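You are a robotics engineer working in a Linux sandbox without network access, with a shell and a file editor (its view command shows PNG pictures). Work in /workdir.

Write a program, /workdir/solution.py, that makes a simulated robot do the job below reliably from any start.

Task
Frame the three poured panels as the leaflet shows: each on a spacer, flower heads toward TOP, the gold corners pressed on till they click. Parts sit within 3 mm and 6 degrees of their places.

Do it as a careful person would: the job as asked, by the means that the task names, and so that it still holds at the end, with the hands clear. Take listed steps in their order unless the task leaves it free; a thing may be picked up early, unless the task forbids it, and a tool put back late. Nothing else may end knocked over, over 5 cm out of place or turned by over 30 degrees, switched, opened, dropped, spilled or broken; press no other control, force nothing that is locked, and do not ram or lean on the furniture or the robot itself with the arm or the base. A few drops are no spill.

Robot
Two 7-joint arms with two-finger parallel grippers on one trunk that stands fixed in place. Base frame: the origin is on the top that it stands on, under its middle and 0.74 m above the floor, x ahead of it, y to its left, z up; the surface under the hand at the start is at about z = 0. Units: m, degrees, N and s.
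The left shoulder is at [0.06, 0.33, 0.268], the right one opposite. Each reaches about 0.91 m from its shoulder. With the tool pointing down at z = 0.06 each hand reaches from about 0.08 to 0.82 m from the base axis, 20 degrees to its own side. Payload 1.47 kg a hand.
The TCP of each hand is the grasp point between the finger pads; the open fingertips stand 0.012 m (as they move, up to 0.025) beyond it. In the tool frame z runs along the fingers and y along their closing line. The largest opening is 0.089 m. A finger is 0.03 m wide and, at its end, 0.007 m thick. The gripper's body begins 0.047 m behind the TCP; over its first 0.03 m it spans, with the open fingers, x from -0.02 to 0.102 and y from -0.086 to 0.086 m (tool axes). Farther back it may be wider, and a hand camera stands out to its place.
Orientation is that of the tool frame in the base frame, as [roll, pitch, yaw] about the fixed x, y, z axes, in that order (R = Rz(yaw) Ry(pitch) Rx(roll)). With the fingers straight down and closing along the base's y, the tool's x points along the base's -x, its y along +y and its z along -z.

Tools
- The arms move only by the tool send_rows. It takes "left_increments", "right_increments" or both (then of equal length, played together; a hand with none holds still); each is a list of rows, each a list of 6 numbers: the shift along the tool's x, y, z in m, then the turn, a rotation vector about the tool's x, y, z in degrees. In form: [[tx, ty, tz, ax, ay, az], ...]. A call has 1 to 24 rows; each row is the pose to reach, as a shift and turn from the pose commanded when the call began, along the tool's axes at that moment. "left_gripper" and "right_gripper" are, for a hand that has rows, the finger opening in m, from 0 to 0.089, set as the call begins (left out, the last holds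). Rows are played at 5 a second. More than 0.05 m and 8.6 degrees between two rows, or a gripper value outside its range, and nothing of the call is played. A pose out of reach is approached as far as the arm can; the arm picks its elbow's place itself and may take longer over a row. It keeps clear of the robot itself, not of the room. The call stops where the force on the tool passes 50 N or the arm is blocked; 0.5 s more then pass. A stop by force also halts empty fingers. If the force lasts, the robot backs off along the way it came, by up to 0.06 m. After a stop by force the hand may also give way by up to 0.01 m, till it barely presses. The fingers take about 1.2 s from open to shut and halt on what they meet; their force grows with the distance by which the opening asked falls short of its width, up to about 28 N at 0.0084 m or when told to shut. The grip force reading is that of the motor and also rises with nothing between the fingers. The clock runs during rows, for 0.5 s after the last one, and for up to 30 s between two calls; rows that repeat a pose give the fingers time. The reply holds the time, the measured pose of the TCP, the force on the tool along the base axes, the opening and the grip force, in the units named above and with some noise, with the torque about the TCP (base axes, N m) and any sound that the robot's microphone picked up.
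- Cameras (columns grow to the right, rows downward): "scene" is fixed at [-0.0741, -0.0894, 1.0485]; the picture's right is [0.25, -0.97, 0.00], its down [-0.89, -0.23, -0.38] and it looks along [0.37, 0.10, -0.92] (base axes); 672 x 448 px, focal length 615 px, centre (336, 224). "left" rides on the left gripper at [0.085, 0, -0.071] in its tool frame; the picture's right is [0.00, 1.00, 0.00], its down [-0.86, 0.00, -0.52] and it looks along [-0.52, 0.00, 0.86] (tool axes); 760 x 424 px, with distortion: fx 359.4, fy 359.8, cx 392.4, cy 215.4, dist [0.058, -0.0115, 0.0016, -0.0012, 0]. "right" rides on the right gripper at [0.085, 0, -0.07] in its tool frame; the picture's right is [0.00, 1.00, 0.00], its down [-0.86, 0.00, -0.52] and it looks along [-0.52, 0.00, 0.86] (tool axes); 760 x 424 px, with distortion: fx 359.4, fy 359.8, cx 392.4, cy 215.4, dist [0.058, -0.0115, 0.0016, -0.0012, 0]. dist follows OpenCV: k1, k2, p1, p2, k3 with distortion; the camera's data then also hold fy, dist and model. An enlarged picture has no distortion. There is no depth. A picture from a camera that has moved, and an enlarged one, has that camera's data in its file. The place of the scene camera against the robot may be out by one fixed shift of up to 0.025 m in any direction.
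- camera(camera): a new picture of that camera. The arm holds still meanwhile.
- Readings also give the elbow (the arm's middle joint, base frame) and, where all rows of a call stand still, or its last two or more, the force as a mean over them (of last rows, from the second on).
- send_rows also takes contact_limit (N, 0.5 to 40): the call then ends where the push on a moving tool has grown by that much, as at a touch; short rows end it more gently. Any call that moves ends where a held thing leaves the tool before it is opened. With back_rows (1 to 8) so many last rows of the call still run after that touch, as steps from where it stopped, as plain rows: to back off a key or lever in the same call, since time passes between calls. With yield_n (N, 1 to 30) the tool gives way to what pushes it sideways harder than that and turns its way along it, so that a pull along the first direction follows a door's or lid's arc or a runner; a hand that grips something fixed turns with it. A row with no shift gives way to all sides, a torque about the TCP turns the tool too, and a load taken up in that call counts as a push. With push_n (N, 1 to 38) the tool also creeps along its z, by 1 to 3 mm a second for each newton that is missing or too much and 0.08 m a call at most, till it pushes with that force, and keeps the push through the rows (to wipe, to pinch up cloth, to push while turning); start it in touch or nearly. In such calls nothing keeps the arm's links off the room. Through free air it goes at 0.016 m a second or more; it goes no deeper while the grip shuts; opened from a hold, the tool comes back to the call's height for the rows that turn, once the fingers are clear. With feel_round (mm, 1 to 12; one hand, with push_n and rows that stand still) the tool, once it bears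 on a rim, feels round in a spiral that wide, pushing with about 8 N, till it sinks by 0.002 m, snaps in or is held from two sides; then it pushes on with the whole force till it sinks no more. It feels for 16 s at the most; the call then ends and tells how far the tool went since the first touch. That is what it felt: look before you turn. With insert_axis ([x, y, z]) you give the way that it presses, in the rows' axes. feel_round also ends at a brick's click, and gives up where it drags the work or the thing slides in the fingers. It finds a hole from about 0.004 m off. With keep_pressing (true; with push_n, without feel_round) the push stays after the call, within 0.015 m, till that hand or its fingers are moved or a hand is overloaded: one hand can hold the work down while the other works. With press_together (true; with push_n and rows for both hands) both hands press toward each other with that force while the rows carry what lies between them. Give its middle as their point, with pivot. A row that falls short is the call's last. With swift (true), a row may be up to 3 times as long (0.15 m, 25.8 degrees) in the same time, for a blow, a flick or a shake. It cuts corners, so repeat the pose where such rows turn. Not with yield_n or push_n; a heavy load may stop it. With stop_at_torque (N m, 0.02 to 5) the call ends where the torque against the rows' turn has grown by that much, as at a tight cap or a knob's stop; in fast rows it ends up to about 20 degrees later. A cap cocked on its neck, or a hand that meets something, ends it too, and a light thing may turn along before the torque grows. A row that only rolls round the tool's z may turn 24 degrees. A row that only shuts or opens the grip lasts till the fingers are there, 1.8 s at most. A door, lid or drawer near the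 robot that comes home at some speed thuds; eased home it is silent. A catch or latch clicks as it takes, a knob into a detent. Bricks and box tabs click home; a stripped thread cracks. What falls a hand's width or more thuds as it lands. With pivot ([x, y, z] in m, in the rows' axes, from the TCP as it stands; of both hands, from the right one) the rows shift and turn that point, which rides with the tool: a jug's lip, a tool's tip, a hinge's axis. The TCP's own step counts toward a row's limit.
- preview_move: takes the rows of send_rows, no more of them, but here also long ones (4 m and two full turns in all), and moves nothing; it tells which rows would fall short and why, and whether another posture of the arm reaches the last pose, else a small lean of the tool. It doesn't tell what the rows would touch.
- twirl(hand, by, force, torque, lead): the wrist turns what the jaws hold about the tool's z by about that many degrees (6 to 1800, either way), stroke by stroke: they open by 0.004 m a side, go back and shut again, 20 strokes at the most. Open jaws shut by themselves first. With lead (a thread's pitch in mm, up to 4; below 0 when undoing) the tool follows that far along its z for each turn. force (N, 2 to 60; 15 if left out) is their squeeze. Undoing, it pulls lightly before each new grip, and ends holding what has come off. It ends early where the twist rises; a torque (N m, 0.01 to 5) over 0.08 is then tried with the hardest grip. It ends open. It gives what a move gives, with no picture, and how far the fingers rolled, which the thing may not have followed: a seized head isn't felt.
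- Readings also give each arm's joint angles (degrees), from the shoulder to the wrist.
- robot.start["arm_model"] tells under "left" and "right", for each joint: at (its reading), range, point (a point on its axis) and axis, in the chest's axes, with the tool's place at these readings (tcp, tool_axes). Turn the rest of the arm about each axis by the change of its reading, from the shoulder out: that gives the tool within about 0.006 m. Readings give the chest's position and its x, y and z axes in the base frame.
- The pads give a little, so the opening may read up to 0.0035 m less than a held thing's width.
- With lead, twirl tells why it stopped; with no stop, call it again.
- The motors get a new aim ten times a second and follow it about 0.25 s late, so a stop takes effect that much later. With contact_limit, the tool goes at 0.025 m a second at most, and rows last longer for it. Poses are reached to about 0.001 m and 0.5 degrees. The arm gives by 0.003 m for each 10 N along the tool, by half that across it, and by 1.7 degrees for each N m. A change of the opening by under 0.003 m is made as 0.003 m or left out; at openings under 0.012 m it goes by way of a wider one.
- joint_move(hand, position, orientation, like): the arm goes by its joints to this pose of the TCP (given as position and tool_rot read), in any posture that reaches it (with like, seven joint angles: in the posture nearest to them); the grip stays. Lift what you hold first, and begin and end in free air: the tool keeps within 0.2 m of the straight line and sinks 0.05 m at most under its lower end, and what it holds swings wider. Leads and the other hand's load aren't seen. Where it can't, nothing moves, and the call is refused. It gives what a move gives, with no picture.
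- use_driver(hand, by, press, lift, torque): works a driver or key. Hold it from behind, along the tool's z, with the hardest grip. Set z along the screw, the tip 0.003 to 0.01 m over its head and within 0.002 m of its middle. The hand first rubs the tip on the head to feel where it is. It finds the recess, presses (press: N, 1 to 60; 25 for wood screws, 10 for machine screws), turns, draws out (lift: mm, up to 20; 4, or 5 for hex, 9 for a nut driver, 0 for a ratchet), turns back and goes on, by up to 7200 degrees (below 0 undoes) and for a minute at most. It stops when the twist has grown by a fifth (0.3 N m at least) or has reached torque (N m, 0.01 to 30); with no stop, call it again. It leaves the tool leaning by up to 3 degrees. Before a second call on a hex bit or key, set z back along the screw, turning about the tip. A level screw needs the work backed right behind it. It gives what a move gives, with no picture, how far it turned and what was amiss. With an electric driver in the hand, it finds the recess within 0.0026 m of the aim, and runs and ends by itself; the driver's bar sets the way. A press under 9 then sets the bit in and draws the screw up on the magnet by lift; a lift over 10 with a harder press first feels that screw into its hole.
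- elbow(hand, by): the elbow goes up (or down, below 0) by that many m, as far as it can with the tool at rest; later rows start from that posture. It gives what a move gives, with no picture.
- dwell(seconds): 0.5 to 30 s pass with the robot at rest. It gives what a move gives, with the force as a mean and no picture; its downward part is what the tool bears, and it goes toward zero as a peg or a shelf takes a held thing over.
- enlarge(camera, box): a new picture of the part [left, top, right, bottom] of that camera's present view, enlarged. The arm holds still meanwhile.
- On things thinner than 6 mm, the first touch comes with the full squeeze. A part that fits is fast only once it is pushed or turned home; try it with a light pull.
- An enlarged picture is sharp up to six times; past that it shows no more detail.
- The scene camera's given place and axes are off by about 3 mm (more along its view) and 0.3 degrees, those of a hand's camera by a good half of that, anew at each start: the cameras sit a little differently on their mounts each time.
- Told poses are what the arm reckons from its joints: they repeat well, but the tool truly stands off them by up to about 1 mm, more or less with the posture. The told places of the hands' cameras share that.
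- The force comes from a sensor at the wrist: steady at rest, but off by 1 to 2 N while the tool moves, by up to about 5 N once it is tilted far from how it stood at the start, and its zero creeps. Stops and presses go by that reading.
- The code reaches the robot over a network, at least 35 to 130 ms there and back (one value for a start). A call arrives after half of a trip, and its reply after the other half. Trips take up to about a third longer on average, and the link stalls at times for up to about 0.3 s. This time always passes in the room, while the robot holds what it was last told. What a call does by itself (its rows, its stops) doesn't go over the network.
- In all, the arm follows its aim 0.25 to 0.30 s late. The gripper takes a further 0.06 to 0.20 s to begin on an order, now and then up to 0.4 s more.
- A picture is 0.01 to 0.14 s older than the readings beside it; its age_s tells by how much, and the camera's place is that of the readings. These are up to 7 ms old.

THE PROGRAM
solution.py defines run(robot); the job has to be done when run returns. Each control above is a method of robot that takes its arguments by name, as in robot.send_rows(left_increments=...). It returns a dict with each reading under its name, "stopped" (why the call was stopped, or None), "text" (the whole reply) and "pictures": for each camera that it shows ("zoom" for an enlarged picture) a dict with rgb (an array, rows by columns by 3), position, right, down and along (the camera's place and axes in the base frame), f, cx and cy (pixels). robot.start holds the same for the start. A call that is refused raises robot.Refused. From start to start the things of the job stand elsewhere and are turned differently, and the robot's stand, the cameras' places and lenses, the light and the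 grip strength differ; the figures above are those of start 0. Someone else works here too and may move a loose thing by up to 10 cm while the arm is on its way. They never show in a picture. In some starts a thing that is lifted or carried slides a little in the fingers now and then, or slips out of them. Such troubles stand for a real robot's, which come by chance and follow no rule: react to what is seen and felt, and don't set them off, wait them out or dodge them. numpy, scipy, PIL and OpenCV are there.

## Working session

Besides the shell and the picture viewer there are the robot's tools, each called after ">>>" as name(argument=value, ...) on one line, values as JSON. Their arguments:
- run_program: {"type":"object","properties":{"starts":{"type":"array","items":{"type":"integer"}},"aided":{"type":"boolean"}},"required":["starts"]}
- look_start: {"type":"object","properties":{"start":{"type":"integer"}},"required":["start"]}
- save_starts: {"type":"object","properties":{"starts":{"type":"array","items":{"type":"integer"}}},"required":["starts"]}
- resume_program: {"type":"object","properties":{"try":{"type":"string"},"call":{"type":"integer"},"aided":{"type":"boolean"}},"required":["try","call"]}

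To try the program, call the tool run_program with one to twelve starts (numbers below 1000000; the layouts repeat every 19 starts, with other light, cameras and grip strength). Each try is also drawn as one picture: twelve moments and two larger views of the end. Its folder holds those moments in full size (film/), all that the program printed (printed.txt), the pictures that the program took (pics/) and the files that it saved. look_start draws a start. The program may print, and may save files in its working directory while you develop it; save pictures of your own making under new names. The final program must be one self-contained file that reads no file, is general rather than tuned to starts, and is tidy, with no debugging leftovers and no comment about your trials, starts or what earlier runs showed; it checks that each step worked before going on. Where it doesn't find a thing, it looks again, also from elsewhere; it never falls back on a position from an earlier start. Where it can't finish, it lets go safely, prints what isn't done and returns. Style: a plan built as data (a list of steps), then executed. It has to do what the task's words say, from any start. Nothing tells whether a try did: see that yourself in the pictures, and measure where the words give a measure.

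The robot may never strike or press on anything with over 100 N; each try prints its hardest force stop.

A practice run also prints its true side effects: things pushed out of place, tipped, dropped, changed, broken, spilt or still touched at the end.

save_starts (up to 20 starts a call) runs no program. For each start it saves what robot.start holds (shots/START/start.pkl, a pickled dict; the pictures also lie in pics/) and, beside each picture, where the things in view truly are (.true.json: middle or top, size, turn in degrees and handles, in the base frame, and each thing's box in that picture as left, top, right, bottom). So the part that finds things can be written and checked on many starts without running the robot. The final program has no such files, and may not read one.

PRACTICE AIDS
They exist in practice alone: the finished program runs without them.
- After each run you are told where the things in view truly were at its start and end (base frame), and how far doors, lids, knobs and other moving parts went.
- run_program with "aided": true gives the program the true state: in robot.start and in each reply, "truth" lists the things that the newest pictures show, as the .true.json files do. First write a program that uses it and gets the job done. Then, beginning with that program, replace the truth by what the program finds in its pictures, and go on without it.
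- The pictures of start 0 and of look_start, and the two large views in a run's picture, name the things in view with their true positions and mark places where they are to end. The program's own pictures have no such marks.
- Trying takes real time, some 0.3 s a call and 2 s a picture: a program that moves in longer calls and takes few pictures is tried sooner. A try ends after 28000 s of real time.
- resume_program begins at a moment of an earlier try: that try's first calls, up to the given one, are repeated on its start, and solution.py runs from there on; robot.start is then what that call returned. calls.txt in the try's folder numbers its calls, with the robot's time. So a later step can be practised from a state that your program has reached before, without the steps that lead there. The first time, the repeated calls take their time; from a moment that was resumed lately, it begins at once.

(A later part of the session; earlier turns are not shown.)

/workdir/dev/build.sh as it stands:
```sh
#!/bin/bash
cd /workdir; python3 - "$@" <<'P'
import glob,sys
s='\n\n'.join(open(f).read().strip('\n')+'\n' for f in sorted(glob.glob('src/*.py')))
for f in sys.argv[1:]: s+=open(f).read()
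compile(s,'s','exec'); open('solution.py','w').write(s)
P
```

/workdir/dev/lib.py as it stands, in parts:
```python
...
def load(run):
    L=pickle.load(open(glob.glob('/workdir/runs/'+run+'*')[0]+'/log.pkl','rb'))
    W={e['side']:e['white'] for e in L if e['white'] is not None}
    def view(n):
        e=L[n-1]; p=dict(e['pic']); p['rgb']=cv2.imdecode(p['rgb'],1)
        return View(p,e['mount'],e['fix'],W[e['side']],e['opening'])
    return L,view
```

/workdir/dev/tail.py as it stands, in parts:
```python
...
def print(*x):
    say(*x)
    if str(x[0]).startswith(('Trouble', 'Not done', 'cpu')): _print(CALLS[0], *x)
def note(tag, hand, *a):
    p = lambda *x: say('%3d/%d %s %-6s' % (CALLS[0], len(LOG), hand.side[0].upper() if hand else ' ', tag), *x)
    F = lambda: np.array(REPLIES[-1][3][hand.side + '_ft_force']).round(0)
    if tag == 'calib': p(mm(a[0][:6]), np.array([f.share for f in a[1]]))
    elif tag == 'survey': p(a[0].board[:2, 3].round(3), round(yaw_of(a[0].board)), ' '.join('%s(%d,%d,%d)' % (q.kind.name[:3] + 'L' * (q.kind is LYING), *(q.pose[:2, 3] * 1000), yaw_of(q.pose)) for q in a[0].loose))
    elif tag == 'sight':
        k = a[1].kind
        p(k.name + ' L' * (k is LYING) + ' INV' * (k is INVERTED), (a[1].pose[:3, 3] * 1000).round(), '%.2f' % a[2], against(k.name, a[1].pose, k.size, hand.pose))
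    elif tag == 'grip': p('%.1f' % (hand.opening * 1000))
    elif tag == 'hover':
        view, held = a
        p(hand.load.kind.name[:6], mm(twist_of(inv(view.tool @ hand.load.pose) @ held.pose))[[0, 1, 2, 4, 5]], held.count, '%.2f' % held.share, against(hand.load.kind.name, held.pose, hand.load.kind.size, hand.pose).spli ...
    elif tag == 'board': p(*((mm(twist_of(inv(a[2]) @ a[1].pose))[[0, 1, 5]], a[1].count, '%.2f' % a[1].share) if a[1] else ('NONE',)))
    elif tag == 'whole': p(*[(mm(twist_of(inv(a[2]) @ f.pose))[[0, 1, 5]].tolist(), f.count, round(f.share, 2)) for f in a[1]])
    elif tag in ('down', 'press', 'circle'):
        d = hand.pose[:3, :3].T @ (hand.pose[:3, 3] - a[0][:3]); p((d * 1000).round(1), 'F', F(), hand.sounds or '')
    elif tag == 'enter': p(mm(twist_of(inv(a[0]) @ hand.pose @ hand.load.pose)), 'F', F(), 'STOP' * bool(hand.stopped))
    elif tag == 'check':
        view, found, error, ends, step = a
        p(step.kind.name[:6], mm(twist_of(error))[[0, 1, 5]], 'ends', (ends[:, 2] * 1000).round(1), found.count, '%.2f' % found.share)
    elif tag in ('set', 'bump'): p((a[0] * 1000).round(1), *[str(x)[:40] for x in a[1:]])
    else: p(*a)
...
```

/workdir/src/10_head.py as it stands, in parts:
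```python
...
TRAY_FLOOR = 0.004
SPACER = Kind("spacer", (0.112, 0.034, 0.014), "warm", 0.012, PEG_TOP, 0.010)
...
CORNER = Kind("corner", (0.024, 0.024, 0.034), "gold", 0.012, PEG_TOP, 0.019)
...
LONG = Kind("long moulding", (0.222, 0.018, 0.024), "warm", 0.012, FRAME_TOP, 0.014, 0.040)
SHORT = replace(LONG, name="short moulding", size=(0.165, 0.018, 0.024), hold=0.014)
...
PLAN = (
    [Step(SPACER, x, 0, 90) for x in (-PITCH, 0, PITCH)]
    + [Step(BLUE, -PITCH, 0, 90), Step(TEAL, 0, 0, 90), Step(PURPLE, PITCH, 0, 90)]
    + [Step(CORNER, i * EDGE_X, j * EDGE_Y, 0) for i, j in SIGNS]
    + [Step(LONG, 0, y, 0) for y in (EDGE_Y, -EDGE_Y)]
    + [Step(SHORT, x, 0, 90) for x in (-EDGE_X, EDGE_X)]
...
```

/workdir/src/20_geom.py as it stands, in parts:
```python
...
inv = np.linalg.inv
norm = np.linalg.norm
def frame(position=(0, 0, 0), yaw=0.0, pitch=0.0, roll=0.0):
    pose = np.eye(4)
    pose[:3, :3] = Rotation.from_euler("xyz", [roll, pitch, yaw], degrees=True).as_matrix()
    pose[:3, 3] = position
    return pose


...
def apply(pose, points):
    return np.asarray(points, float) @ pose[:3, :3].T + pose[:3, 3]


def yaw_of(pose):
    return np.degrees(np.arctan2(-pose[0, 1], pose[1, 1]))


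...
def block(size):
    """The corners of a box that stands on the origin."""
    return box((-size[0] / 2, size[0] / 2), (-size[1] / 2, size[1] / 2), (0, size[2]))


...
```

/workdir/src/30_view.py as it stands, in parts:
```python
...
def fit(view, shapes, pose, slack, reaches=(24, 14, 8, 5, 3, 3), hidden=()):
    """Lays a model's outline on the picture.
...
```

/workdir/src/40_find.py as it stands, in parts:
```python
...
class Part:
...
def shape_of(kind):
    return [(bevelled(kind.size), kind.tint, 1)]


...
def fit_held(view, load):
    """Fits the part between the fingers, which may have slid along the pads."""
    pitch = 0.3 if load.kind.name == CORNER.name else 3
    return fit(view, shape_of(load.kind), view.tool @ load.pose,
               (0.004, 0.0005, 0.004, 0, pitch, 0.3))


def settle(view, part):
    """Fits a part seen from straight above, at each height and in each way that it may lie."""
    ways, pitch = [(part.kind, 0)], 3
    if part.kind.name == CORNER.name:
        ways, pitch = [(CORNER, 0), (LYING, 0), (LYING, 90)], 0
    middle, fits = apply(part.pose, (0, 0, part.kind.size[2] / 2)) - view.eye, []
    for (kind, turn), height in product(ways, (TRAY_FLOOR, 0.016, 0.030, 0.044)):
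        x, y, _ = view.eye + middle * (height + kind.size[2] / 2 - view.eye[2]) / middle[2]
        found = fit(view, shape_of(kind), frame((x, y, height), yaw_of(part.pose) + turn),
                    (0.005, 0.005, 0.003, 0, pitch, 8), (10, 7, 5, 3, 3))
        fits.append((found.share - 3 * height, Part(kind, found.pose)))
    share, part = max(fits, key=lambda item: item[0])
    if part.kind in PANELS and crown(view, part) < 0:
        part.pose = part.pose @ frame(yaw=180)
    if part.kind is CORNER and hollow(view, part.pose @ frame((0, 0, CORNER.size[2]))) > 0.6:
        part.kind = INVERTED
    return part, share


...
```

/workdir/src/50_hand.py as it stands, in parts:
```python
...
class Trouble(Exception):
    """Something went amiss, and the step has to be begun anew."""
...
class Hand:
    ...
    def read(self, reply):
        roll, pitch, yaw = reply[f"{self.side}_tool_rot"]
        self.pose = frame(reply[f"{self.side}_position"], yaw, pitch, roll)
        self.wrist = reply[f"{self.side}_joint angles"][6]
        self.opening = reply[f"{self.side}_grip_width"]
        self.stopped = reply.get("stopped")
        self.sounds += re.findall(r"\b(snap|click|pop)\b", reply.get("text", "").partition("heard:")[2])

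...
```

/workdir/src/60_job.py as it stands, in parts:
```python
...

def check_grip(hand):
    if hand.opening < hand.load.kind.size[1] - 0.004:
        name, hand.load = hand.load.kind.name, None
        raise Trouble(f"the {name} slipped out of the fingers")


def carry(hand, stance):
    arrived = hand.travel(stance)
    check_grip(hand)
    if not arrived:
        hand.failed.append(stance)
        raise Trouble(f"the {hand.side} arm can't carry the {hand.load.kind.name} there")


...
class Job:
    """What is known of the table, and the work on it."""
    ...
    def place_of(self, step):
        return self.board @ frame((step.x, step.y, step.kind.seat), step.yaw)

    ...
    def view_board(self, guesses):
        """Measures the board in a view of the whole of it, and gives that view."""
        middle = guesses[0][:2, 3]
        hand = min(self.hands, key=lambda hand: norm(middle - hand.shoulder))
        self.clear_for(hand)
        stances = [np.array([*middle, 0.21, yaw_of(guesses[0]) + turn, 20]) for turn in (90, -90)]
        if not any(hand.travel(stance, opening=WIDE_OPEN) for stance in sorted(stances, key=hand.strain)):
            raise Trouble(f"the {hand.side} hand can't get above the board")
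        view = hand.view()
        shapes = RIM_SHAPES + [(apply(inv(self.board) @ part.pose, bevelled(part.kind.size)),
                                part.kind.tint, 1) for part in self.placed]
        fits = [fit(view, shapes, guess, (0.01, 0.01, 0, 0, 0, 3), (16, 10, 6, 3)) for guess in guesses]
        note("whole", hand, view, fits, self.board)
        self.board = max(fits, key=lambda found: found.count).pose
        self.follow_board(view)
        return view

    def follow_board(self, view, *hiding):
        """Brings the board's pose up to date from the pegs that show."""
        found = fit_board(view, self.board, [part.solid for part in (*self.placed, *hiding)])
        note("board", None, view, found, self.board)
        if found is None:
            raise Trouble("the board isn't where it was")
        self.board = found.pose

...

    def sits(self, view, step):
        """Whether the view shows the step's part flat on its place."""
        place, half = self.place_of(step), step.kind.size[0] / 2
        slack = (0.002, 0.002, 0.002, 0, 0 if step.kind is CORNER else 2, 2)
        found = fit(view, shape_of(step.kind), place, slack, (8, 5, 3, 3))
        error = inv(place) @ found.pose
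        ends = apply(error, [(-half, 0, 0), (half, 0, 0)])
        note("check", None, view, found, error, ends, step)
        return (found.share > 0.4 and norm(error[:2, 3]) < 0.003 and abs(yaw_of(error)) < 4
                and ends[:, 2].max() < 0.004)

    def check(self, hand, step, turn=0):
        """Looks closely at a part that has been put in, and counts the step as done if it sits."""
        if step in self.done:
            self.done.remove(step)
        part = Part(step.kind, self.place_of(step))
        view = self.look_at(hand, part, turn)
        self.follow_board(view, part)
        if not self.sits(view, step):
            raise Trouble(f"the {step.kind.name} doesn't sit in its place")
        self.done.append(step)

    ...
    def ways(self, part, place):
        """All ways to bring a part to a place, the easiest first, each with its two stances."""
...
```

```bash
cd /workdir && python3 - <<'P'
s=open('src/40_find.py').read()
s=s.replace('''    share, part = max(fits, key=lambda item: item[0])
''','''    share, part = max(fits, key=lambda item: item[0])
    if part.pose[2, 3] < 0.010 and abs(part.pose[2, 0]) < 0.07:
        part.pose = frame((*part.pose[:2, 3], TRAY_FLOOR), yaw_of(part.pose))
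''')
open('src/40_find.py','w').write(s)
s=open('src/60_job.py').read()
old=s[s.index("    def sits(self"):s.index("    def check(self")]
new='''    def sits(self, view, step):
        """Whether the view shows the step's part in its place."""
        place = self.place_of(step)
        found = fit(view, shape_of(step.kind), place, (0.002, 0.002, 0, 0, 0, 2), (8, 5, 3, 3))
        error = inv(place) @ found.pose
        note("check", None, view, found, error, step)
        return found.share > 0.4 and norm(error[:2, 3]) < 0.003 and abs(yaw_of(error)) < 4

'''
s=s.replace(old,new)
s=s.replace('''            view = hand.view()
            held = fit_held(view, hand.load)
            note("hover", hand, view, held)
            if held.share < 0.5:
                raise Trouble(f"the {kind.name} has slid too far in the fingers")
            hand.load.pose = inv(view.tool) @ held.pose
            self.follow_board(view, Part(kind, held.pose))
''','''            view = hand.view()
            if not follow_load(hand, view):
                raise Trouble(f"the {kind.name} has slid too far in the fingers")
            self.follow_board(view, Part(kind, view.tool @ hand.load.pose))
''')
s=s.replace('''    check_grip(hand)
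    return hand.pose[2, 3] - home[2] < 0.0025
''','''    check_grip(hand)
    if hand.pose[2, 3] - home[2] > 0.003:
        return False
    if kind is not CORNER:
        follow_load(hand, hand.view())
    underside = apply(hand.pose @ hand.load.pose, block(kind.size)[::2])
    note("under", hand, (underside[:, 2] * 1000 - kind.seat * 1000).round(1))
    return underside[:, 2].max() < kind.seat + 0.004
''')
s=s.replace('''def carry(hand, stance):''','''def follow_load(hand, view):
    """Brings the held part's place in the fingers up to date; False if it doesn't show there."""
    found = fit_held(view, hand.load)
    note("hover", hand, view, found)
    if found.share > 0.5:
        hand.load.pose = inv(view.tool) @ found.pose
    return found.share > 0.5


def carry(hand, stance):''')
open('src/60_job.py','w').write(s)
s=open('dev/tail.py').read()
s=s.replace("view, found, error, ends, step = a","view, found, error, step = a").replace(" 'ends', (ends[:, 2] * 1000).round(1),","")
open('dev/tail.py','w').write(s)
P
dev/build.sh dev/tail.py && python3 - <<'P'
# offline dry run of the choice logic on all saved layouts, with true places
exec(open('/workdir/dev/lib.py').read())
import json
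class R: pass
for n in range(19):
    r=R(); r.start=pickle.load(open(f'shots/{n}/start.pkl','rb')); job=Job(r)
    T={}
    for f in glob.glob(f'shots/{n}/pics/*.true.json'):
        d=json.load(open(f)); d=d if isinstance(d,list) else d.get('things',d)
        for t in d:
            if 'size' in t: T[t['name'],tuple(t['centre'])]=t
    for t in T.values():
        c=t['centre']; nm=t['name']
        if 'board' in nm: job.board=frame((c[0],c[1],0),t['yaw'])
        k=SPACER if 'spacer' in nm else [p for p in PANELS if p.tint in nm][0] if 'canvas' in nm else LONG if 'long' in nm else SHORT if 'short' in nm else CORNER if 'corner' in nm and t['tilt']!=90 else None
        if k: job.loose.append(Part(k,frame((c[0],c[1],.004),t['yaw']+90*(k in(SPACER,*PANELS)))))
    if job.board is None: print(n,'no board'); continue
    out=[]
    for st in PLAN:
        ps=[p for p in job.loose if p.kind is st.kind]
        if not ps: continue
        w=[job.ways(p,job.place_of(st))[0] for p in ps]; i=int(np.argmin([x[0] for x in w])); c,way,_=w[i]
        out.append('%s%s%.1f%s%s'%(st.kind.name[0],way.hand.side[0].upper(),c,'/s%d'%(way.shift*1000) if way.shift else '','/l%d'%way.lean if way.lean else '')); job.loose.remove(ps[i]); job.done.append(st)
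    print(n,' '.join(out))
P
```

```text
0 sR0.2 sR1.0/s30 sR1.5/s45 bR0.3 tR0.3 pR0.3 lL0.2 lL0.4 sL0.4 sL0.5
1 sR0.5 sR1.1/s30 sR1.4/s45 bR0.7 tR0.6 pR0.3 cL0.3 lL0.5 lL0.2 sL0.5 sL1.1/s15
2 bR0.7 tR0.5 pR0.3 lL0.4 lL0.2 sL0.1 sL0.4
3 sR0.2 sR1.1/s30 bR0.3 tR0.4 pR0.5 cL0.4 cL0.2 lL0.3 lL0.6 sL0.2 sL1.0
4 sR0.9/s30 sR3.0 sR1.3/s30 bR0.4 tR0.5 pR0.6 cL0.7 lL0.2 lL0.5 sL0.5 sL0.1
5 sR1.2/s30 sL1.3 sR1.7/l-15 bR0.6 tR0.4 pR0.4 lL0.6 lL0.2 sL0.5 sL0.3
6 sR0.2 sR1.5/s45 sR1.6/s45 bR0.3 tR0.5 pR0.5 cL0.5 cR1.1 lL0.3 lL0.7 sL0.3 sL0.9
7 sL1.0 sL1.6 sR1.8/l-15 bR0.6 tR0.4 pR0.3 cL0.1 lL0.5 lL0.2 sL0.1 sL0.5
8 sR0.4 sR1.1/s30 sR1.3/s45 bR0.4 tR0.3 pR0.2 lL0.4 lL2.6/s45 sL0.1 sL0.5
9 sR0.7 sL1.2 sR1.5/s45 bR0.7 tR0.5 pR0.3 lL0.4 lL0.2 sL0.1 sL0.4
10 sR1.1/s30 sR1.8/l-15 sR2.1/s15/l-15 bR0.3 tR0.2 pR0.1 lL0.7 lL0.5 sL0.2 sR1.0
11 sR0.5 sR1.5/s45 sR1.4/s45 bR0.6 tR0.4 pR0.3 lL0.5 lL0.2 sL0.1 sL0.6
12 sR0.2 sR1.2/s45 sR1.4/s45 bR0.3 tR0.2 pR0.1 cL2.6 lL0.6 lL1.9/l15 sL0.2 sL1.0
13 sR0.2 sR1.4/s45 sR1.6/s45 bR0.3 tR0.4 pR0.6 cL0.7 cL0.5 cR1.6 lL1.4 lL0.5 sL0.5 sL0.1
14 sR0.8/s15 sR1.1/s30 sL1.7 bR0.5 tR0.3 pR0.2 lL0.4 lL0.6 sL0.1 sL0.5
15 sR0.2 sR1.4/s45 sR1.5/s45 bR0.2 tR0.3 pR0.4 lL0.3 lL0.7 sL0.2 sL0.7
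16 sR0.2 sR1.3/s45 sR1.7/l-15 bR0.4 tR0.3 pR0.3 lL0.7 lL0.2 sL0.6 sL0.6
17 sR0.1 sR0.1 sR0.2 bR0.4 tR0.2 pR0.2 lR0.6 lL1.4 sR0.3 sR0.4
18 sR2.4/s30/l-15 sR4.5 sR0.2 bR2.9/s30/l-15 tR0.2 pR0.3 cR2.7/l-15 lR0.6 lR0.7 sL4.0 sR0.5
```

>>> run_program(starts=[0,3,23,28,29,31,36,37], aided=true)

```text
start 0: the program ran to its end; ended at 1484 s after 1088 calls; force stops 0; side effects: none; picture: runs/019_start0/film.png
truly, at the start (base frame, m): backing board middle [0.256, 0.023, 0.012], turned -22.0 degrees; spacer block middle [0.234, -0.212, 0.011], turned -90.0 degrees; blue canvas panel middle [0.388, -0.382, 0.012], turned -90.0 degrees; spacer block middle [0.234, -0.297, 0.011], turned -90.0 degrees; teal canvas panel middle [0.387, -0.212, 0.012], turned -90.0 degrees; spacer block middle [0.235, -0.382, 0.011], turned -90.0 degrees; purple canvas panel middle [0.387, -0.297, 0.012], turned -90.0 degrees; long moulding middle [0.312, 0.425, 0.016], turned -180.0 degrees; long moulding middle [0.312, 0.377, 0.016], turned -180.0 degrees; short moulding middle [0.312, 0.329, 0.016], turned -180.0 degrees; short moulding middle [0.312, 0.281, 0.016], turned -180.0 degrees; corner block middle [0.336, 0.208, 0.016], turned 166.0 degrees; corner block middle [0.293, 0.219, 0.016], turned -93.0 degrees; corner block middle [0.466, 0.23, 0.012], turned -179.0 degrees; corner block middle [0.424, 0.211, 0.016], turned 162.0 degrees; moulding tray middle [0.312, 0.325, 0.006], turned -90.0 degrees
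truly, at the end (base frame, m): backing board middle [0.256, 0.023, 0.012], turned -22.0 degrees; blue canvas panel middle [0.192, 0.05, 0.028], turned -22.0 degrees; teal canvas panel middle [0.256, 0.025, 0.028], turned -22.0 degrees; purple canvas panel middle [0.322, -0.002, 0.028], turned -22.0 degrees; long moulding middle [0.221, -0.065, 0.024], turned 158.0 degrees; long moulding middle [0.292, 0.111, 0.024], turned 158.0 degrees; short moulding middle [0.142, 0.069, 0.024], turned -112.0 degrees; short moulding middle [0.371, -0.023, 0.024], turned -112.0 degrees; corner block middle [0.106, -0.019, 0.029], turned -112.0 degrees; corner block middle [0.177, 0.157, 0.029], turned -22.0 degrees; corner block middle [0.336, -0.111, 0.029], turned 158.0 degrees; corner block middle [0.406, 0.066, 0.029], turned -22.0 degrees; yellow t-shirt middle [0.265, 0.605, 0.022], its own corners (two of the hem, then the upper outer ends) [[0.315, 0.629, 0.003], [0.261, 0.599, 0.002], [0.232, 0.667, 0.001], [0.309, 0.49, 0.001]], the middle of its top edge [0.219, 0.57, 0.002], 22% lying open; moulding tray middle [0.312, 0.325, 0.006], turned -90.0 degrees; panel tray middle [0.319, -0.297, 0.006], turned -90.0 degrees
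312 Trouble: the teal panel can't be got ready.
979 Trouble: the short moulding won't go home.
1088 cpu 39 calls 1088 pics 120

start 3: the program ran to its end; ended at 1200 s after 927 calls; force stops 0; side effects: none; picture: runs/019_start3/film.png
truly, at the start (base frame, m): backing board middle [0.332, -0.002, 0.012], turned -9.0 degrees; spacer block middle [0.244, -0.206, 0.011], turned -93.0 degrees; blue canvas panel middle [0.387, -0.384, 0.012], turned -93.0 degrees; spacer block middle [0.238, -0.267, 0.011], turned -94.0 degrees; teal canvas panel middle [0.397, -0.215, 0.012], turned -93.0 degrees; purple canvas panel middle [0.392, -0.3, 0.012], turned -93.0 degrees; long moulding middle [0.322, 0.398, 0.016], turned 179.0 degrees; long moulding middle [0.321, 0.35, 0.016], turned 179.0 degrees; short moulding middle [0.32, 0.302, 0.016], turned 179.0 degrees; short moulding middle [0.319, 0.254, 0.016], turned 179.0 degrees; corner block middle [0.22, 0.193, 0.016], turned -170.0 degrees; corner block middle [0.305, 0.2, 0.016], turned 115.0 degrees; corner block middle [0.347, 0.201, 0.021], turned -91.0 degrees; corner block middle [0.407, 0.199, 0.021], turned -91.0 degrees; panel tray middle [0.324, -0.296, 0.006], turned -93.0 degrees; triptych leaflet middle [0.599, 0.015, 0.133], turned -90.0 degrees
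truly, at the end (base frame, m): backing board middle [0.335, -0.005, 0.012], turned -9.0 degrees; blue canvas panel middle [0.266, 0.008, 0.028], turned -9.0 degrees; teal canvas panel middle [0.334, -0.004, 0.028], turned -9.0 degrees; purple canvas panel middle [0.404, -0.016, 0.028], turned -10.0 degrees; long moulding middle [0.319, -0.098, 0.024], turned -9.0 degrees; long moulding middle [0.35, 0.089, 0.024], turned 171.0 degrees; short moulding middle [0.213, 0.015, 0.024], turned 80.0 degrees; short moulding middle [0.457, -0.025, 0.024], turned 81.0 degrees; corner block middle [0.472, 0.069, 0.029], turned 80.0 degrees; corner block middle [0.441, -0.119, 0.029], turned 170.0 degrees; corner block middle [0.228, 0.109, 0.029], turned -100.0 degrees; yellow t-shirt middle [0.265, 0.605, 0.022], its own corners (two of the hem, then the upper outer ends) [[0.315, 0.629, 0.003], [0.261, 0.599, 0.002], [0.232, 0.667, 0.001], [0.309, 0.49, 0.001]], the middle of its top edge [0.219, 0.57, 0.002], 22% lying open; moulding tray middle [0.32, 0.298, 0.006], turned -91.0 degrees; panel tray middle [0.324, -0.296, 0.006], turned -93.0 degrees
298 Trouble: the teal panel can't be got ready.
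498 Trouble: the fingers missed the corner.
927 cpu 36 calls 927 pics 108

start 23: the program ran to its end; ended at 1267 s after 885 calls; force stops 0; side effects: none; picture: runs/019_start23/film.png
truly, at the start (base frame, m): backing board middle [0.293, 0.018, 0.012], turned 83.0 degrees; spacer block middle [0.234, -0.211, 0.011], turned -90.0 degrees; blue canvas panel middle [0.387, -0.381, 0.012], turned -90.0 degrees; spacer block middle [0.235, -0.259, 0.011], turned 91.0 degrees; teal canvas panel middle [0.387, -0.211, 0.012], turned -90.0 degrees; spacer block middle [0.234, -0.381, 0.011], turned -90.0 degrees; purple canvas panel middle [0.387, -0.296, 0.012], turned -90.0 degrees; long moulding middle [0.312, 0.425, 0.016], turned -180.0 degrees; long moulding middle [0.312, 0.377, 0.016], turned -180.0 degrees; short moulding middle [0.312, 0.329, 0.016], turned -180.0 degrees; short moulding middle [0.312, 0.281, 0.016], turned -180.0 degrees; corner block middle [0.222, 0.228, 0.021], turned -90.0 degrees; corner block middle [0.282, 0.228, 0.021], turned -90.0 degrees; corner block middle [0.485, 0.319, 0.012], turned 108.0 degrees; corner block middle [0.422, 0.274, 0.016], turned -3.0 degrees; triptych leaflet middle [0.593, 0.022, 0.133], turned -92.0 degrees
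truly, at the end (base frame, m): backing board middle [0.292, 0.02, 0.012], turned 83.0 degrees; blue canvas panel middle [0.282, -0.049, 0.028], turned 83.0 degrees; teal canvas panel middle [0.292, 0.02, 0.028], turned 83.0 degrees; purple canvas panel middle [0.3, 0.09, 0.028], turned 82.0 degrees; long moulding middle [0.386, 0.007, 0.024], turned -97.0 degrees; long moulding middle [0.197, 0.032, 0.024], turned 83.0 degrees; short moulding middle [0.276, -0.103, 0.024], turned 173.0 degrees; short moulding middle [0.307, 0.143, 0.024], turned 173.0 degrees; corner block middle [0.37, -0.115, 0.029], turned 173.0 degrees; corner block middle [0.213, 0.154, 0.029], turned -7.0 degrees; corner block middle [0.402, 0.13, 0.029], turned 173.0 degrees; yellow t-shirt middle [0.265, 0.605, 0.022], its own corners (two of the hem, then the upper outer ends) [[0.315, 0.629, 0.003], [0.261, 0.599, 0.002], [0.232, 0.667, 0.001], [0.309, 0.49, 0.001]], the middle of its top edge [0.219, 0.57, 0.002], 22% lying open; moulding tray middle [0.312, 0.325, 0.006], turned -90.0 degrees; panel tray middle [0.32, -0.296, 0.006], turned -90.0 degrees
325 Trouble: the teal panel can't be got ready.
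885 cpu 32 calls 885 pics 95

start 28: the program ran to its end; ended at 1432 s after 998 calls; force stops 0; side effects: none; picture: runs/019_start28/film.png
truly, at the start (base frame, m): backing board middle [0.307, 0.067, 0.012], turned -88.0 degrees; spacer block middle [0.232, -0.16, 0.011], turned -90.0 degrees; blue canvas panel middle [0.385, -0.33, 0.012], turned -90.0 degrees; spacer block middle [0.232, -0.245, 0.011], turned -90.0 degrees; teal canvas panel middle [0.385, -0.16, 0.012], turned -90.0 degrees; spacer block middle [0.232, -0.33, 0.011], turned -90.0 degrees; purple canvas panel middle [0.385, -0.245, 0.012], turned -90.0 degrees; long moulding middle [0.312, 0.475, 0.016], turned -180.0 degrees; long moulding middle [0.312, 0.427, 0.016], turned -180.0 degrees; short moulding middle [0.312, 0.379, 0.016], turned -180.0 degrees; short moulding middle [0.312, 0.331, 0.016], turned -180.0 degrees; corner block middle [0.197, 0.263, 0.016], turned -80.0 degrees; corner block middle [0.203, 0.311, 0.016], turned 17.0 degrees; corner block middle [0.465, 0.311, 0.012], turned 90.0 degrees; corner block middle [0.423, 0.287, 0.016], turned 88.0 degrees; triptych leaflet middle [0.592, 0.039, 0.133], turned -92.0 degrees
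truly, at the end (base frame, m): backing board middle [0.312, 0.069, 0.012], turned -88.0 degrees; blue canvas panel middle [0.308, 0.14, 0.028], turned -88.0 degrees; teal canvas panel middle [0.313, 0.07, 0.028], turned -88.0 degrees; purple canvas panel middle [0.315, -0.001, 0.028], turned -88.0 degrees; long moulding middle [0.217, 0.066, 0.024], turned 92.0 degrees; long moulding middle [0.406, 0.073, 0.024], turned -88.0 degrees; short moulding middle [0.317, -0.054, 0.024], turned -178.0 degrees; short moulding middle [0.307, 0.193, 0.024], turned -178.0 degrees; corner block middle [0.411, -0.05, 0.029], turned 92.0 degrees; corner block middle [0.212, 0.189, 0.029], turned 2.0 degrees; corner block middle [0.222, -0.058, 0.029], turned 2.0 degrees; corner block middle [0.401, 0.196, 0.029], turned 2.0 degrees; yellow t-shirt middle [0.265, 0.655, 0.022], its own corners (two of the hem, then the upper outer ends) [[0.315, 0.679, 0.003], [0.261, 0.649, 0.002], [0.232, 0.717, 0.001], [0.309, 0.54, 0.001]], the middle of its top edge [0.219, 0.62, 0.002], 22% lying open; moulding tray middle [0.312, 0.375, 0.006], turned -90.0 degrees; panel tray middle [0.317, -0.245, 0.006], turned -90.0 degrees
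340 Trouble: the teal panel can't be got ready.
998 cpu 34 calls 998 pics 102

start 29: the program ran to its end; ended at 2221 s after 1581 calls; force stops 0; side effects: none; picture: runs/019_start29/film.png
truly, at the start (base frame, m): backing board middle [0.304, -0.076, 0.012], turned -83.0 degrees; spacer block middle [0.197, -0.31, 0.011], turned -92.0 degrees; blue canvas panel middle [0.343, -0.487, 0.012], turned -92.0 degrees; spacer block middle [0.194, -0.395, 0.011], turned -92.0 degrees; teal canvas panel middle [0.35, -0.317, 0.012], turned -92.0 degrees; spacer block middle [0.203, -0.471, 0.011], turned 114.0 degrees; purple canvas panel middle [0.347, -0.402, 0.012], turned -92.0 degrees; long moulding middle [0.312, 0.325, 0.016], turned -180.0 degrees; long moulding middle [0.312, 0.277, 0.016], turned -180.0 degrees; short moulding middle [0.312, 0.229, 0.016], turned -180.0 degrees; short moulding middle [0.312, 0.181, 0.016], turned -180.0 degrees; corner block middle [0.209, 0.107, 0.016], turned 175.0 degrees; corner block middle [0.477, 0.171, 0.012], turned 44.0 degrees; corner block middle [0.486, 0.1, 0.012], turned -100.0 degrees; corner block middle [0.425, 0.235, 0.016], turned 15.0 degrees; triptych leaflet middle [0.582, -0.2, 0.133], turned -88.0 degrees
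truly, at the end (base frame, m): backing board middle [0.302, -0.079, 0.012], turned -84.0 degrees; blue canvas panel middle [0.295, -0.01, 0.028], turned -84.0 degrees; teal canvas panel middle [0.303, -0.079, 0.028], turned -84.0 degrees; purple canvas panel middle [0.309, -0.149, 0.028], turned -84.0 degrees; long moulding middle [0.396, -0.07, 0.024], turned -84.0 degrees; long moulding middle [0.207, -0.089, 0.024], turned 95.0 degrees; short moulding middle [0.29, 0.044, 0.024], turned -174.0 degrees; short moulding middle [0.313, -0.202, 0.024], turned -175.0 degrees; corner block middle [0.195, 0.035, 0.029], turned 6.0 degrees; corner block middle [0.219, -0.211, 0.029], turned 95.0 degrees; corner block middle [0.408, -0.193, 0.029], turned -84.0 degrees; corner block middle [0.384, 0.053, 0.029], turned -84.0 degrees; yellow t-shirt middle [0.265, 0.505, 0.022], its own corners (two of the hem, then the upper outer ends) [[0.315, 0.529, 0.003], [0.261, 0.499, 0.002], [0.232, 0.567, 0.001], [0.309, 0.39, 0.001]], the middle of its top edge [0.219, 0.47, 0.002], 22% lying open; panel tray middle [0.279, -0.399, 0.006], turned -92.0 degrees
324 Trouble: the teal panel can't be got ready.
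511 Trouble: the teal panel can't be got ready.
694 Trouble: the corner doesn't sit in its place.
780 Trouble: the right arm can't tip the corner.
1215 Trouble: the long moulding won't go home.
1341 Trouble: the long moulding won't go home.
1581 cpu 63 calls 1581 pics 175

start 31: the program ran to its end; ended at 1292 s after 1131 calls; force stops 0; side effects: none; picture: runs/019_start31/film.png
truly, at the start (base frame, m): backing board middle [0.206, -0.094, 0.012], turned -86.0 degrees; spacer block middle [0.224, -0.321, 0.011], turned -90.0 degrees; blue canvas panel middle [0.376, -0.492, 0.012], turned -90.0 degrees; spacer block middle [0.224, -0.406, 0.011], turned -90.0 degrees; teal canvas panel middle [0.377, -0.322, 0.012], turned -90.0 degrees; spacer block middle [0.223, -0.491, 0.011], turned -90.0 degrees; purple canvas panel middle [0.377, -0.407, 0.012], turned -90.0 degrees; long moulding middle [0.312, 0.325, 0.016], turned -180.0 degrees; long moulding middle [0.312, 0.277, 0.016], turned -180.0 degrees; short moulding middle [0.312, 0.229, 0.016], turned -180.0 degrees; short moulding middle [0.312, 0.181, 0.016], turned -180.0 degrees; corner block middle [0.481, 0.242, 0.012], turned -12.0 degrees; corner block middle [0.332, 0.142, 0.016], turned -25.0 degrees; corner block middle [0.242, 0.117, 0.016], turned 75.0 degrees; corner block middle [0.402, 0.128, 0.021], turned -90.0 degrees; panel tray middle [0.309, -0.407, 0.006], turned -90.0 degrees
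truly, at the end (base frame, m): backing board middle [0.207, -0.095, 0.012], turned -86.0 degrees; blue canvas panel middle [0.202, -0.024, 0.028], turned -86.0 degrees; teal canvas panel middle [0.207, -0.095, 0.028], turned -86.0 degrees; spacer block middle [0.202, -0.024, 0.019], turned -86.0 degrees; long moulding middle [0.312, 0.325, 0.016], turned -180.0 degrees; long moulding middle [0.312, 0.277, 0.016], turned -180.0 degrees; short moulding middle [0.312, 0.229, 0.016], turned -180.0 degrees; short moulding middle [0.312, 0.181, 0.016], turned -180.0 degrees; corner block middle [0.481, 0.242, 0.012], turned -12.0 degrees; corner block middle [0.294, 0.035, 0.029], turned 4.0 degrees; corner block middle [0.104, 0.022, 0.029], turned -86.0 degrees; yellow t-shirt middle [0.265, 0.505, 0.022], its own corners (two of the hem, then the upper outer ends) [[0.315, 0.529, 0.003], [0.261, 0.499, 0.002], [0.232, 0.567, 0.001], [0.309, 0.39, 0.001]], the middle of its top edge [0.219, 0.47, 0.002], 22% lying open; panel tray middle [0.309, -0.407, 0.006], turned -90.0 degrees
442 Trouble: the right arm can't carry the corner there.
529 Trouble: no arm can bring the corner to its place.
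604 Trouble: no arm can bring the corner to its place.
679 Trouble: no arm can bring the corner to its place.
754 Trouble: no arm can bring the corner to its place.
829 Trouble: no arm can bring the corner to its place.
904 Trouble: no arm can bring the corner to its place.
979 Trouble: no arm can bring the corner to its place.
1054 Trouble: no arm can bring the corner to its place.
1129 Trouble: no arm can bring the corner to its place.
1131 Not done: the corner at (0.1235, -0.095) on the board.
1131 Not done: the corner at (0.1235, 0.095) on the board.
1131 Not done: the long moulding at (0, 0.095) on the board.
1131 Not done: the long moulding at (0, -0.095) on the board.
1131 Not done: the short moulding at (-0.1235, 0) on the board.
1131 Not done: the short moulding at (0.1235, 0) on the board.
1131 cpu 52 calls 1131 pics 122

start 36: the program ran to its end; ended at 2033 s after 1444 calls; force stops 0; side effects: none; picture: runs/019_start36/film.png
truly, at the start (base frame, m): backing board middle [0.309, -0.272, 0.012], turned -92.0 degrees; spacer block middle [0.211, -0.498, 0.011], turned -99.0 degrees; blue canvas panel middle [0.335, -0.69, 0.012], turned -99.0 degrees; spacer block middle [0.197, -0.582, 0.011], turned -99.0 degrees; teal canvas panel middle [0.362, -0.522, 0.012], turned -99.0 degrees; spacer block middle [0.184, -0.666, 0.011], turned -99.0 degrees; purple canvas panel middle [0.348, -0.606, 0.012], turned -99.0 degrees; long moulding middle [0.312, 0.125, 0.016], turned -180.0 degrees; long moulding middle [0.312, 0.077, 0.016], turned -180.0 degrees; short moulding middle [0.312, 0.029, 0.016], turned -180.0 degrees; short moulding middle [0.312, -0.019, 0.016], turned -180.0 degrees; corner block middle [0.289,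 -0.075, 0.016], turned -99.0 degrees; corner block middle [0.37, -0.09, 0.016], turned -7.0 degrees; corner block middle [0.464, -0.085, 0.012], turned -40.0 degrees; corner block middle [0.48, -0.008, 0.012], turned 174.0 degrees; moulding tray middle [0.312, 0.025, 0.006], turned -90.0 degrees
truly, at the end (base frame, m): backing board middle [0.31, -0.271, 0.012], turned -92.0 degrees; blue canvas panel middle [0.314, -0.199, 0.028], turned -92.0 degrees; teal canvas panel middle [0.311, -0.27, 0.028], turned -92.0 degrees; purple canvas panel middle [0.308, -0.342, 0.028], turned -92.0 degrees; long moulding middle [0.216, -0.267, 0.024], turned -92.0 degrees; short moulding middle [0.312, 0.029, 0.016], turned 180.0 degrees; short moulding middle [0.311, -0.019, 0.016], turned 180.0 degrees; corner block middle [0.219, -0.144, 0.029], turned 88.0 degrees; corner block middle [0.211, -0.391, 0.029], turned -92.0 degrees; corner block middle [0.401, -0.397, 0.029], turned 178.0 degrees; panel tray middle [0.281, -0.595, 0.006], turned -99.0 degrees; yellow t-shirt middle [0.265, 0.305, 0.022], its own corners (two of the hem, then the upper outer ends) [[0.315, 0.329, 0.003], [0.261, 0.299, 0.002], [0.232, 0.367, 0.001], [0.309, 0.19, 0.001]], the middle of its top edge [0.22, 0.27, 0.002], 22% lying open; triptych leaflet middle [0.576, -0.346, 0.133], turned -91.0 degrees
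319 Trouble: the teal panel can't be got ready.
457 Trouble: the right hand can't get to the corner.
865 Trouble: the long moulding won't go home.
1004 Trouble: the left hand can't get above the long moulding.
1048 Trouble: the board isn't where it was.
1090 Trouble: the board isn't where it was.
1132 Trouble: the board isn't where it was.
1174 Trouble: the board isn't where it was.
1216 Trouble: the board isn't where it was.
1258 Trouble: the board isn't where it was.
1300 Trouble: the board isn't where it was.
1342 Trouble: the board isn't where it was.
1431 Trouble: the long moulding has slid too far in the fingers.
1444 Not done: the long moulding at (0, -0.095) on the board.
1444 Not done: the short moulding at (-0.1235, 0) on the board.
1444 Not done: the short moulding at (0.1235, 0) on the board.
1444 cpu 56 calls 1444 pics 192

start 37: the program ran to its end; ended at 1911 s after 1424 calls; force stops 0; side effects: none; picture: runs/019_start37/film.png
truly, at the start (base frame, m): backing board middle [0.299, -0.272, 0.012], turned 9.0 degrees; spacer block middle [0.207, -0.487, 0.011], turned -103.0 degrees; blue canvas panel middle [0.317, -0.688, 0.012], turned -103.0 degrees; spacer block middle [0.187, -0.57, 0.011], turned -103.0 degrees; teal canvas panel middle [0.356, -0.523, 0.012], turned -103.0 degrees; spacer block middle [0.18, -0.617, 0.011], turned -103.0 degrees; purple canvas panel middle [0.336, -0.605, 0.012], turned -103.0 degrees; long moulding middle [0.327, 0.123, 0.016], turned 177.0 degrees; long moulding middle [0.324, 0.075, 0.016], turned 177.0 degrees; short moulding middle [0.322, 0.027, 0.016], turned 177.0 degrees; short moulding middle [0.319, -0.021, 0.016], turned 177.0 degrees; corner block middle [0.202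, -0.041, 0.016], turned 74.0 degrees; corner block middle [0.286, -0.072, 0.021], turned -93.0 degrees; corner block middle [0.434, 0.015, 0.016], turned 80.0 degrees; corner block middle [0.389, -0.08, 0.016], turned -179.0 degrees; triptych leaflet middle [0.586, -0.2, 0.133], turned -92.0 degrees
truly, at the end (base frame, m): backing board middle [0.302, -0.267, 0.012], turned 9.0 degrees; blue canvas panel middle [0.232, -0.276, 0.028], turned 9.0 degrees; teal canvas panel middle [0.302, -0.266, 0.028], turned 9.0 degrees; purple canvas panel middle [0.373, -0.255, 0.028], turned 9.0 degrees; long moulding middle [0.317, -0.36, 0.024], turned 9.0 degrees; long moulding middle [0.288, -0.173, 0.024], turned 9.0 degrees; short moulding middle [0.179, -0.285, 0.024], turned 99.0 degrees; short moulding middle [0.319, -0.021, 0.016], turned 177.0 degrees; corner block middle [0.166, -0.191, 0.03], turned 99.0 degrees; corner block middle [0.194, -0.379, 0.03], turned -81.0 degrees; corner block middle [0.41, -0.154, 0.029], turned -171.0 degrees; corner block middle [0.438, -0.342, 0.029], turned -81.0 degrees; panel tray middle [0.27, -0.59, 0.006], turned -103.0 degrees; yellow t-shirt middle [0.265, 0.305, 0.022], its own corners (two of the hem, then the upper outer ends) [[0.316, 0.328, 0.003], [0.261, 0.299, 0.002], [0.233, 0.367, 0.001], [0.309, 0.19, 0.001]], the middle of its top edge [0.22, 0.27, 0.002], 22% lying open
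304 Trouble: the teal panel can't be got ready.
381 Trouble: the teal panel has slid too far in the fingers.
473 Trouble: the fingers can't get round the purple panel.
581 Trouble: the fingertips can't get onto the corner.
703 Trouble: the fingertips can't get onto the corner.
1038 Trouble: the left hand can't get above the short moulding.
1082 Trouble: the board isn't where it was.
1124 Trouble: the board isn't where it was.
1166 Trouble: the board isn't where it was.
1208 Trouble: the board isn't where it was.
1250 Trouble: the board isn't where it was.
1292 Trouble: the board isn't where it was.
1334 Trouble: the board isn't where it was.
1376 Trouble: the board isn't where it was.
1418 Trouble: the board isn't where it was.
1424 Not done: the short moulding at (-0.1235, 0) on the board.
1424 Not done: the short moulding at (0.1235, 0) on the board.
1424 cpu 60 calls 1424 pics 194
```

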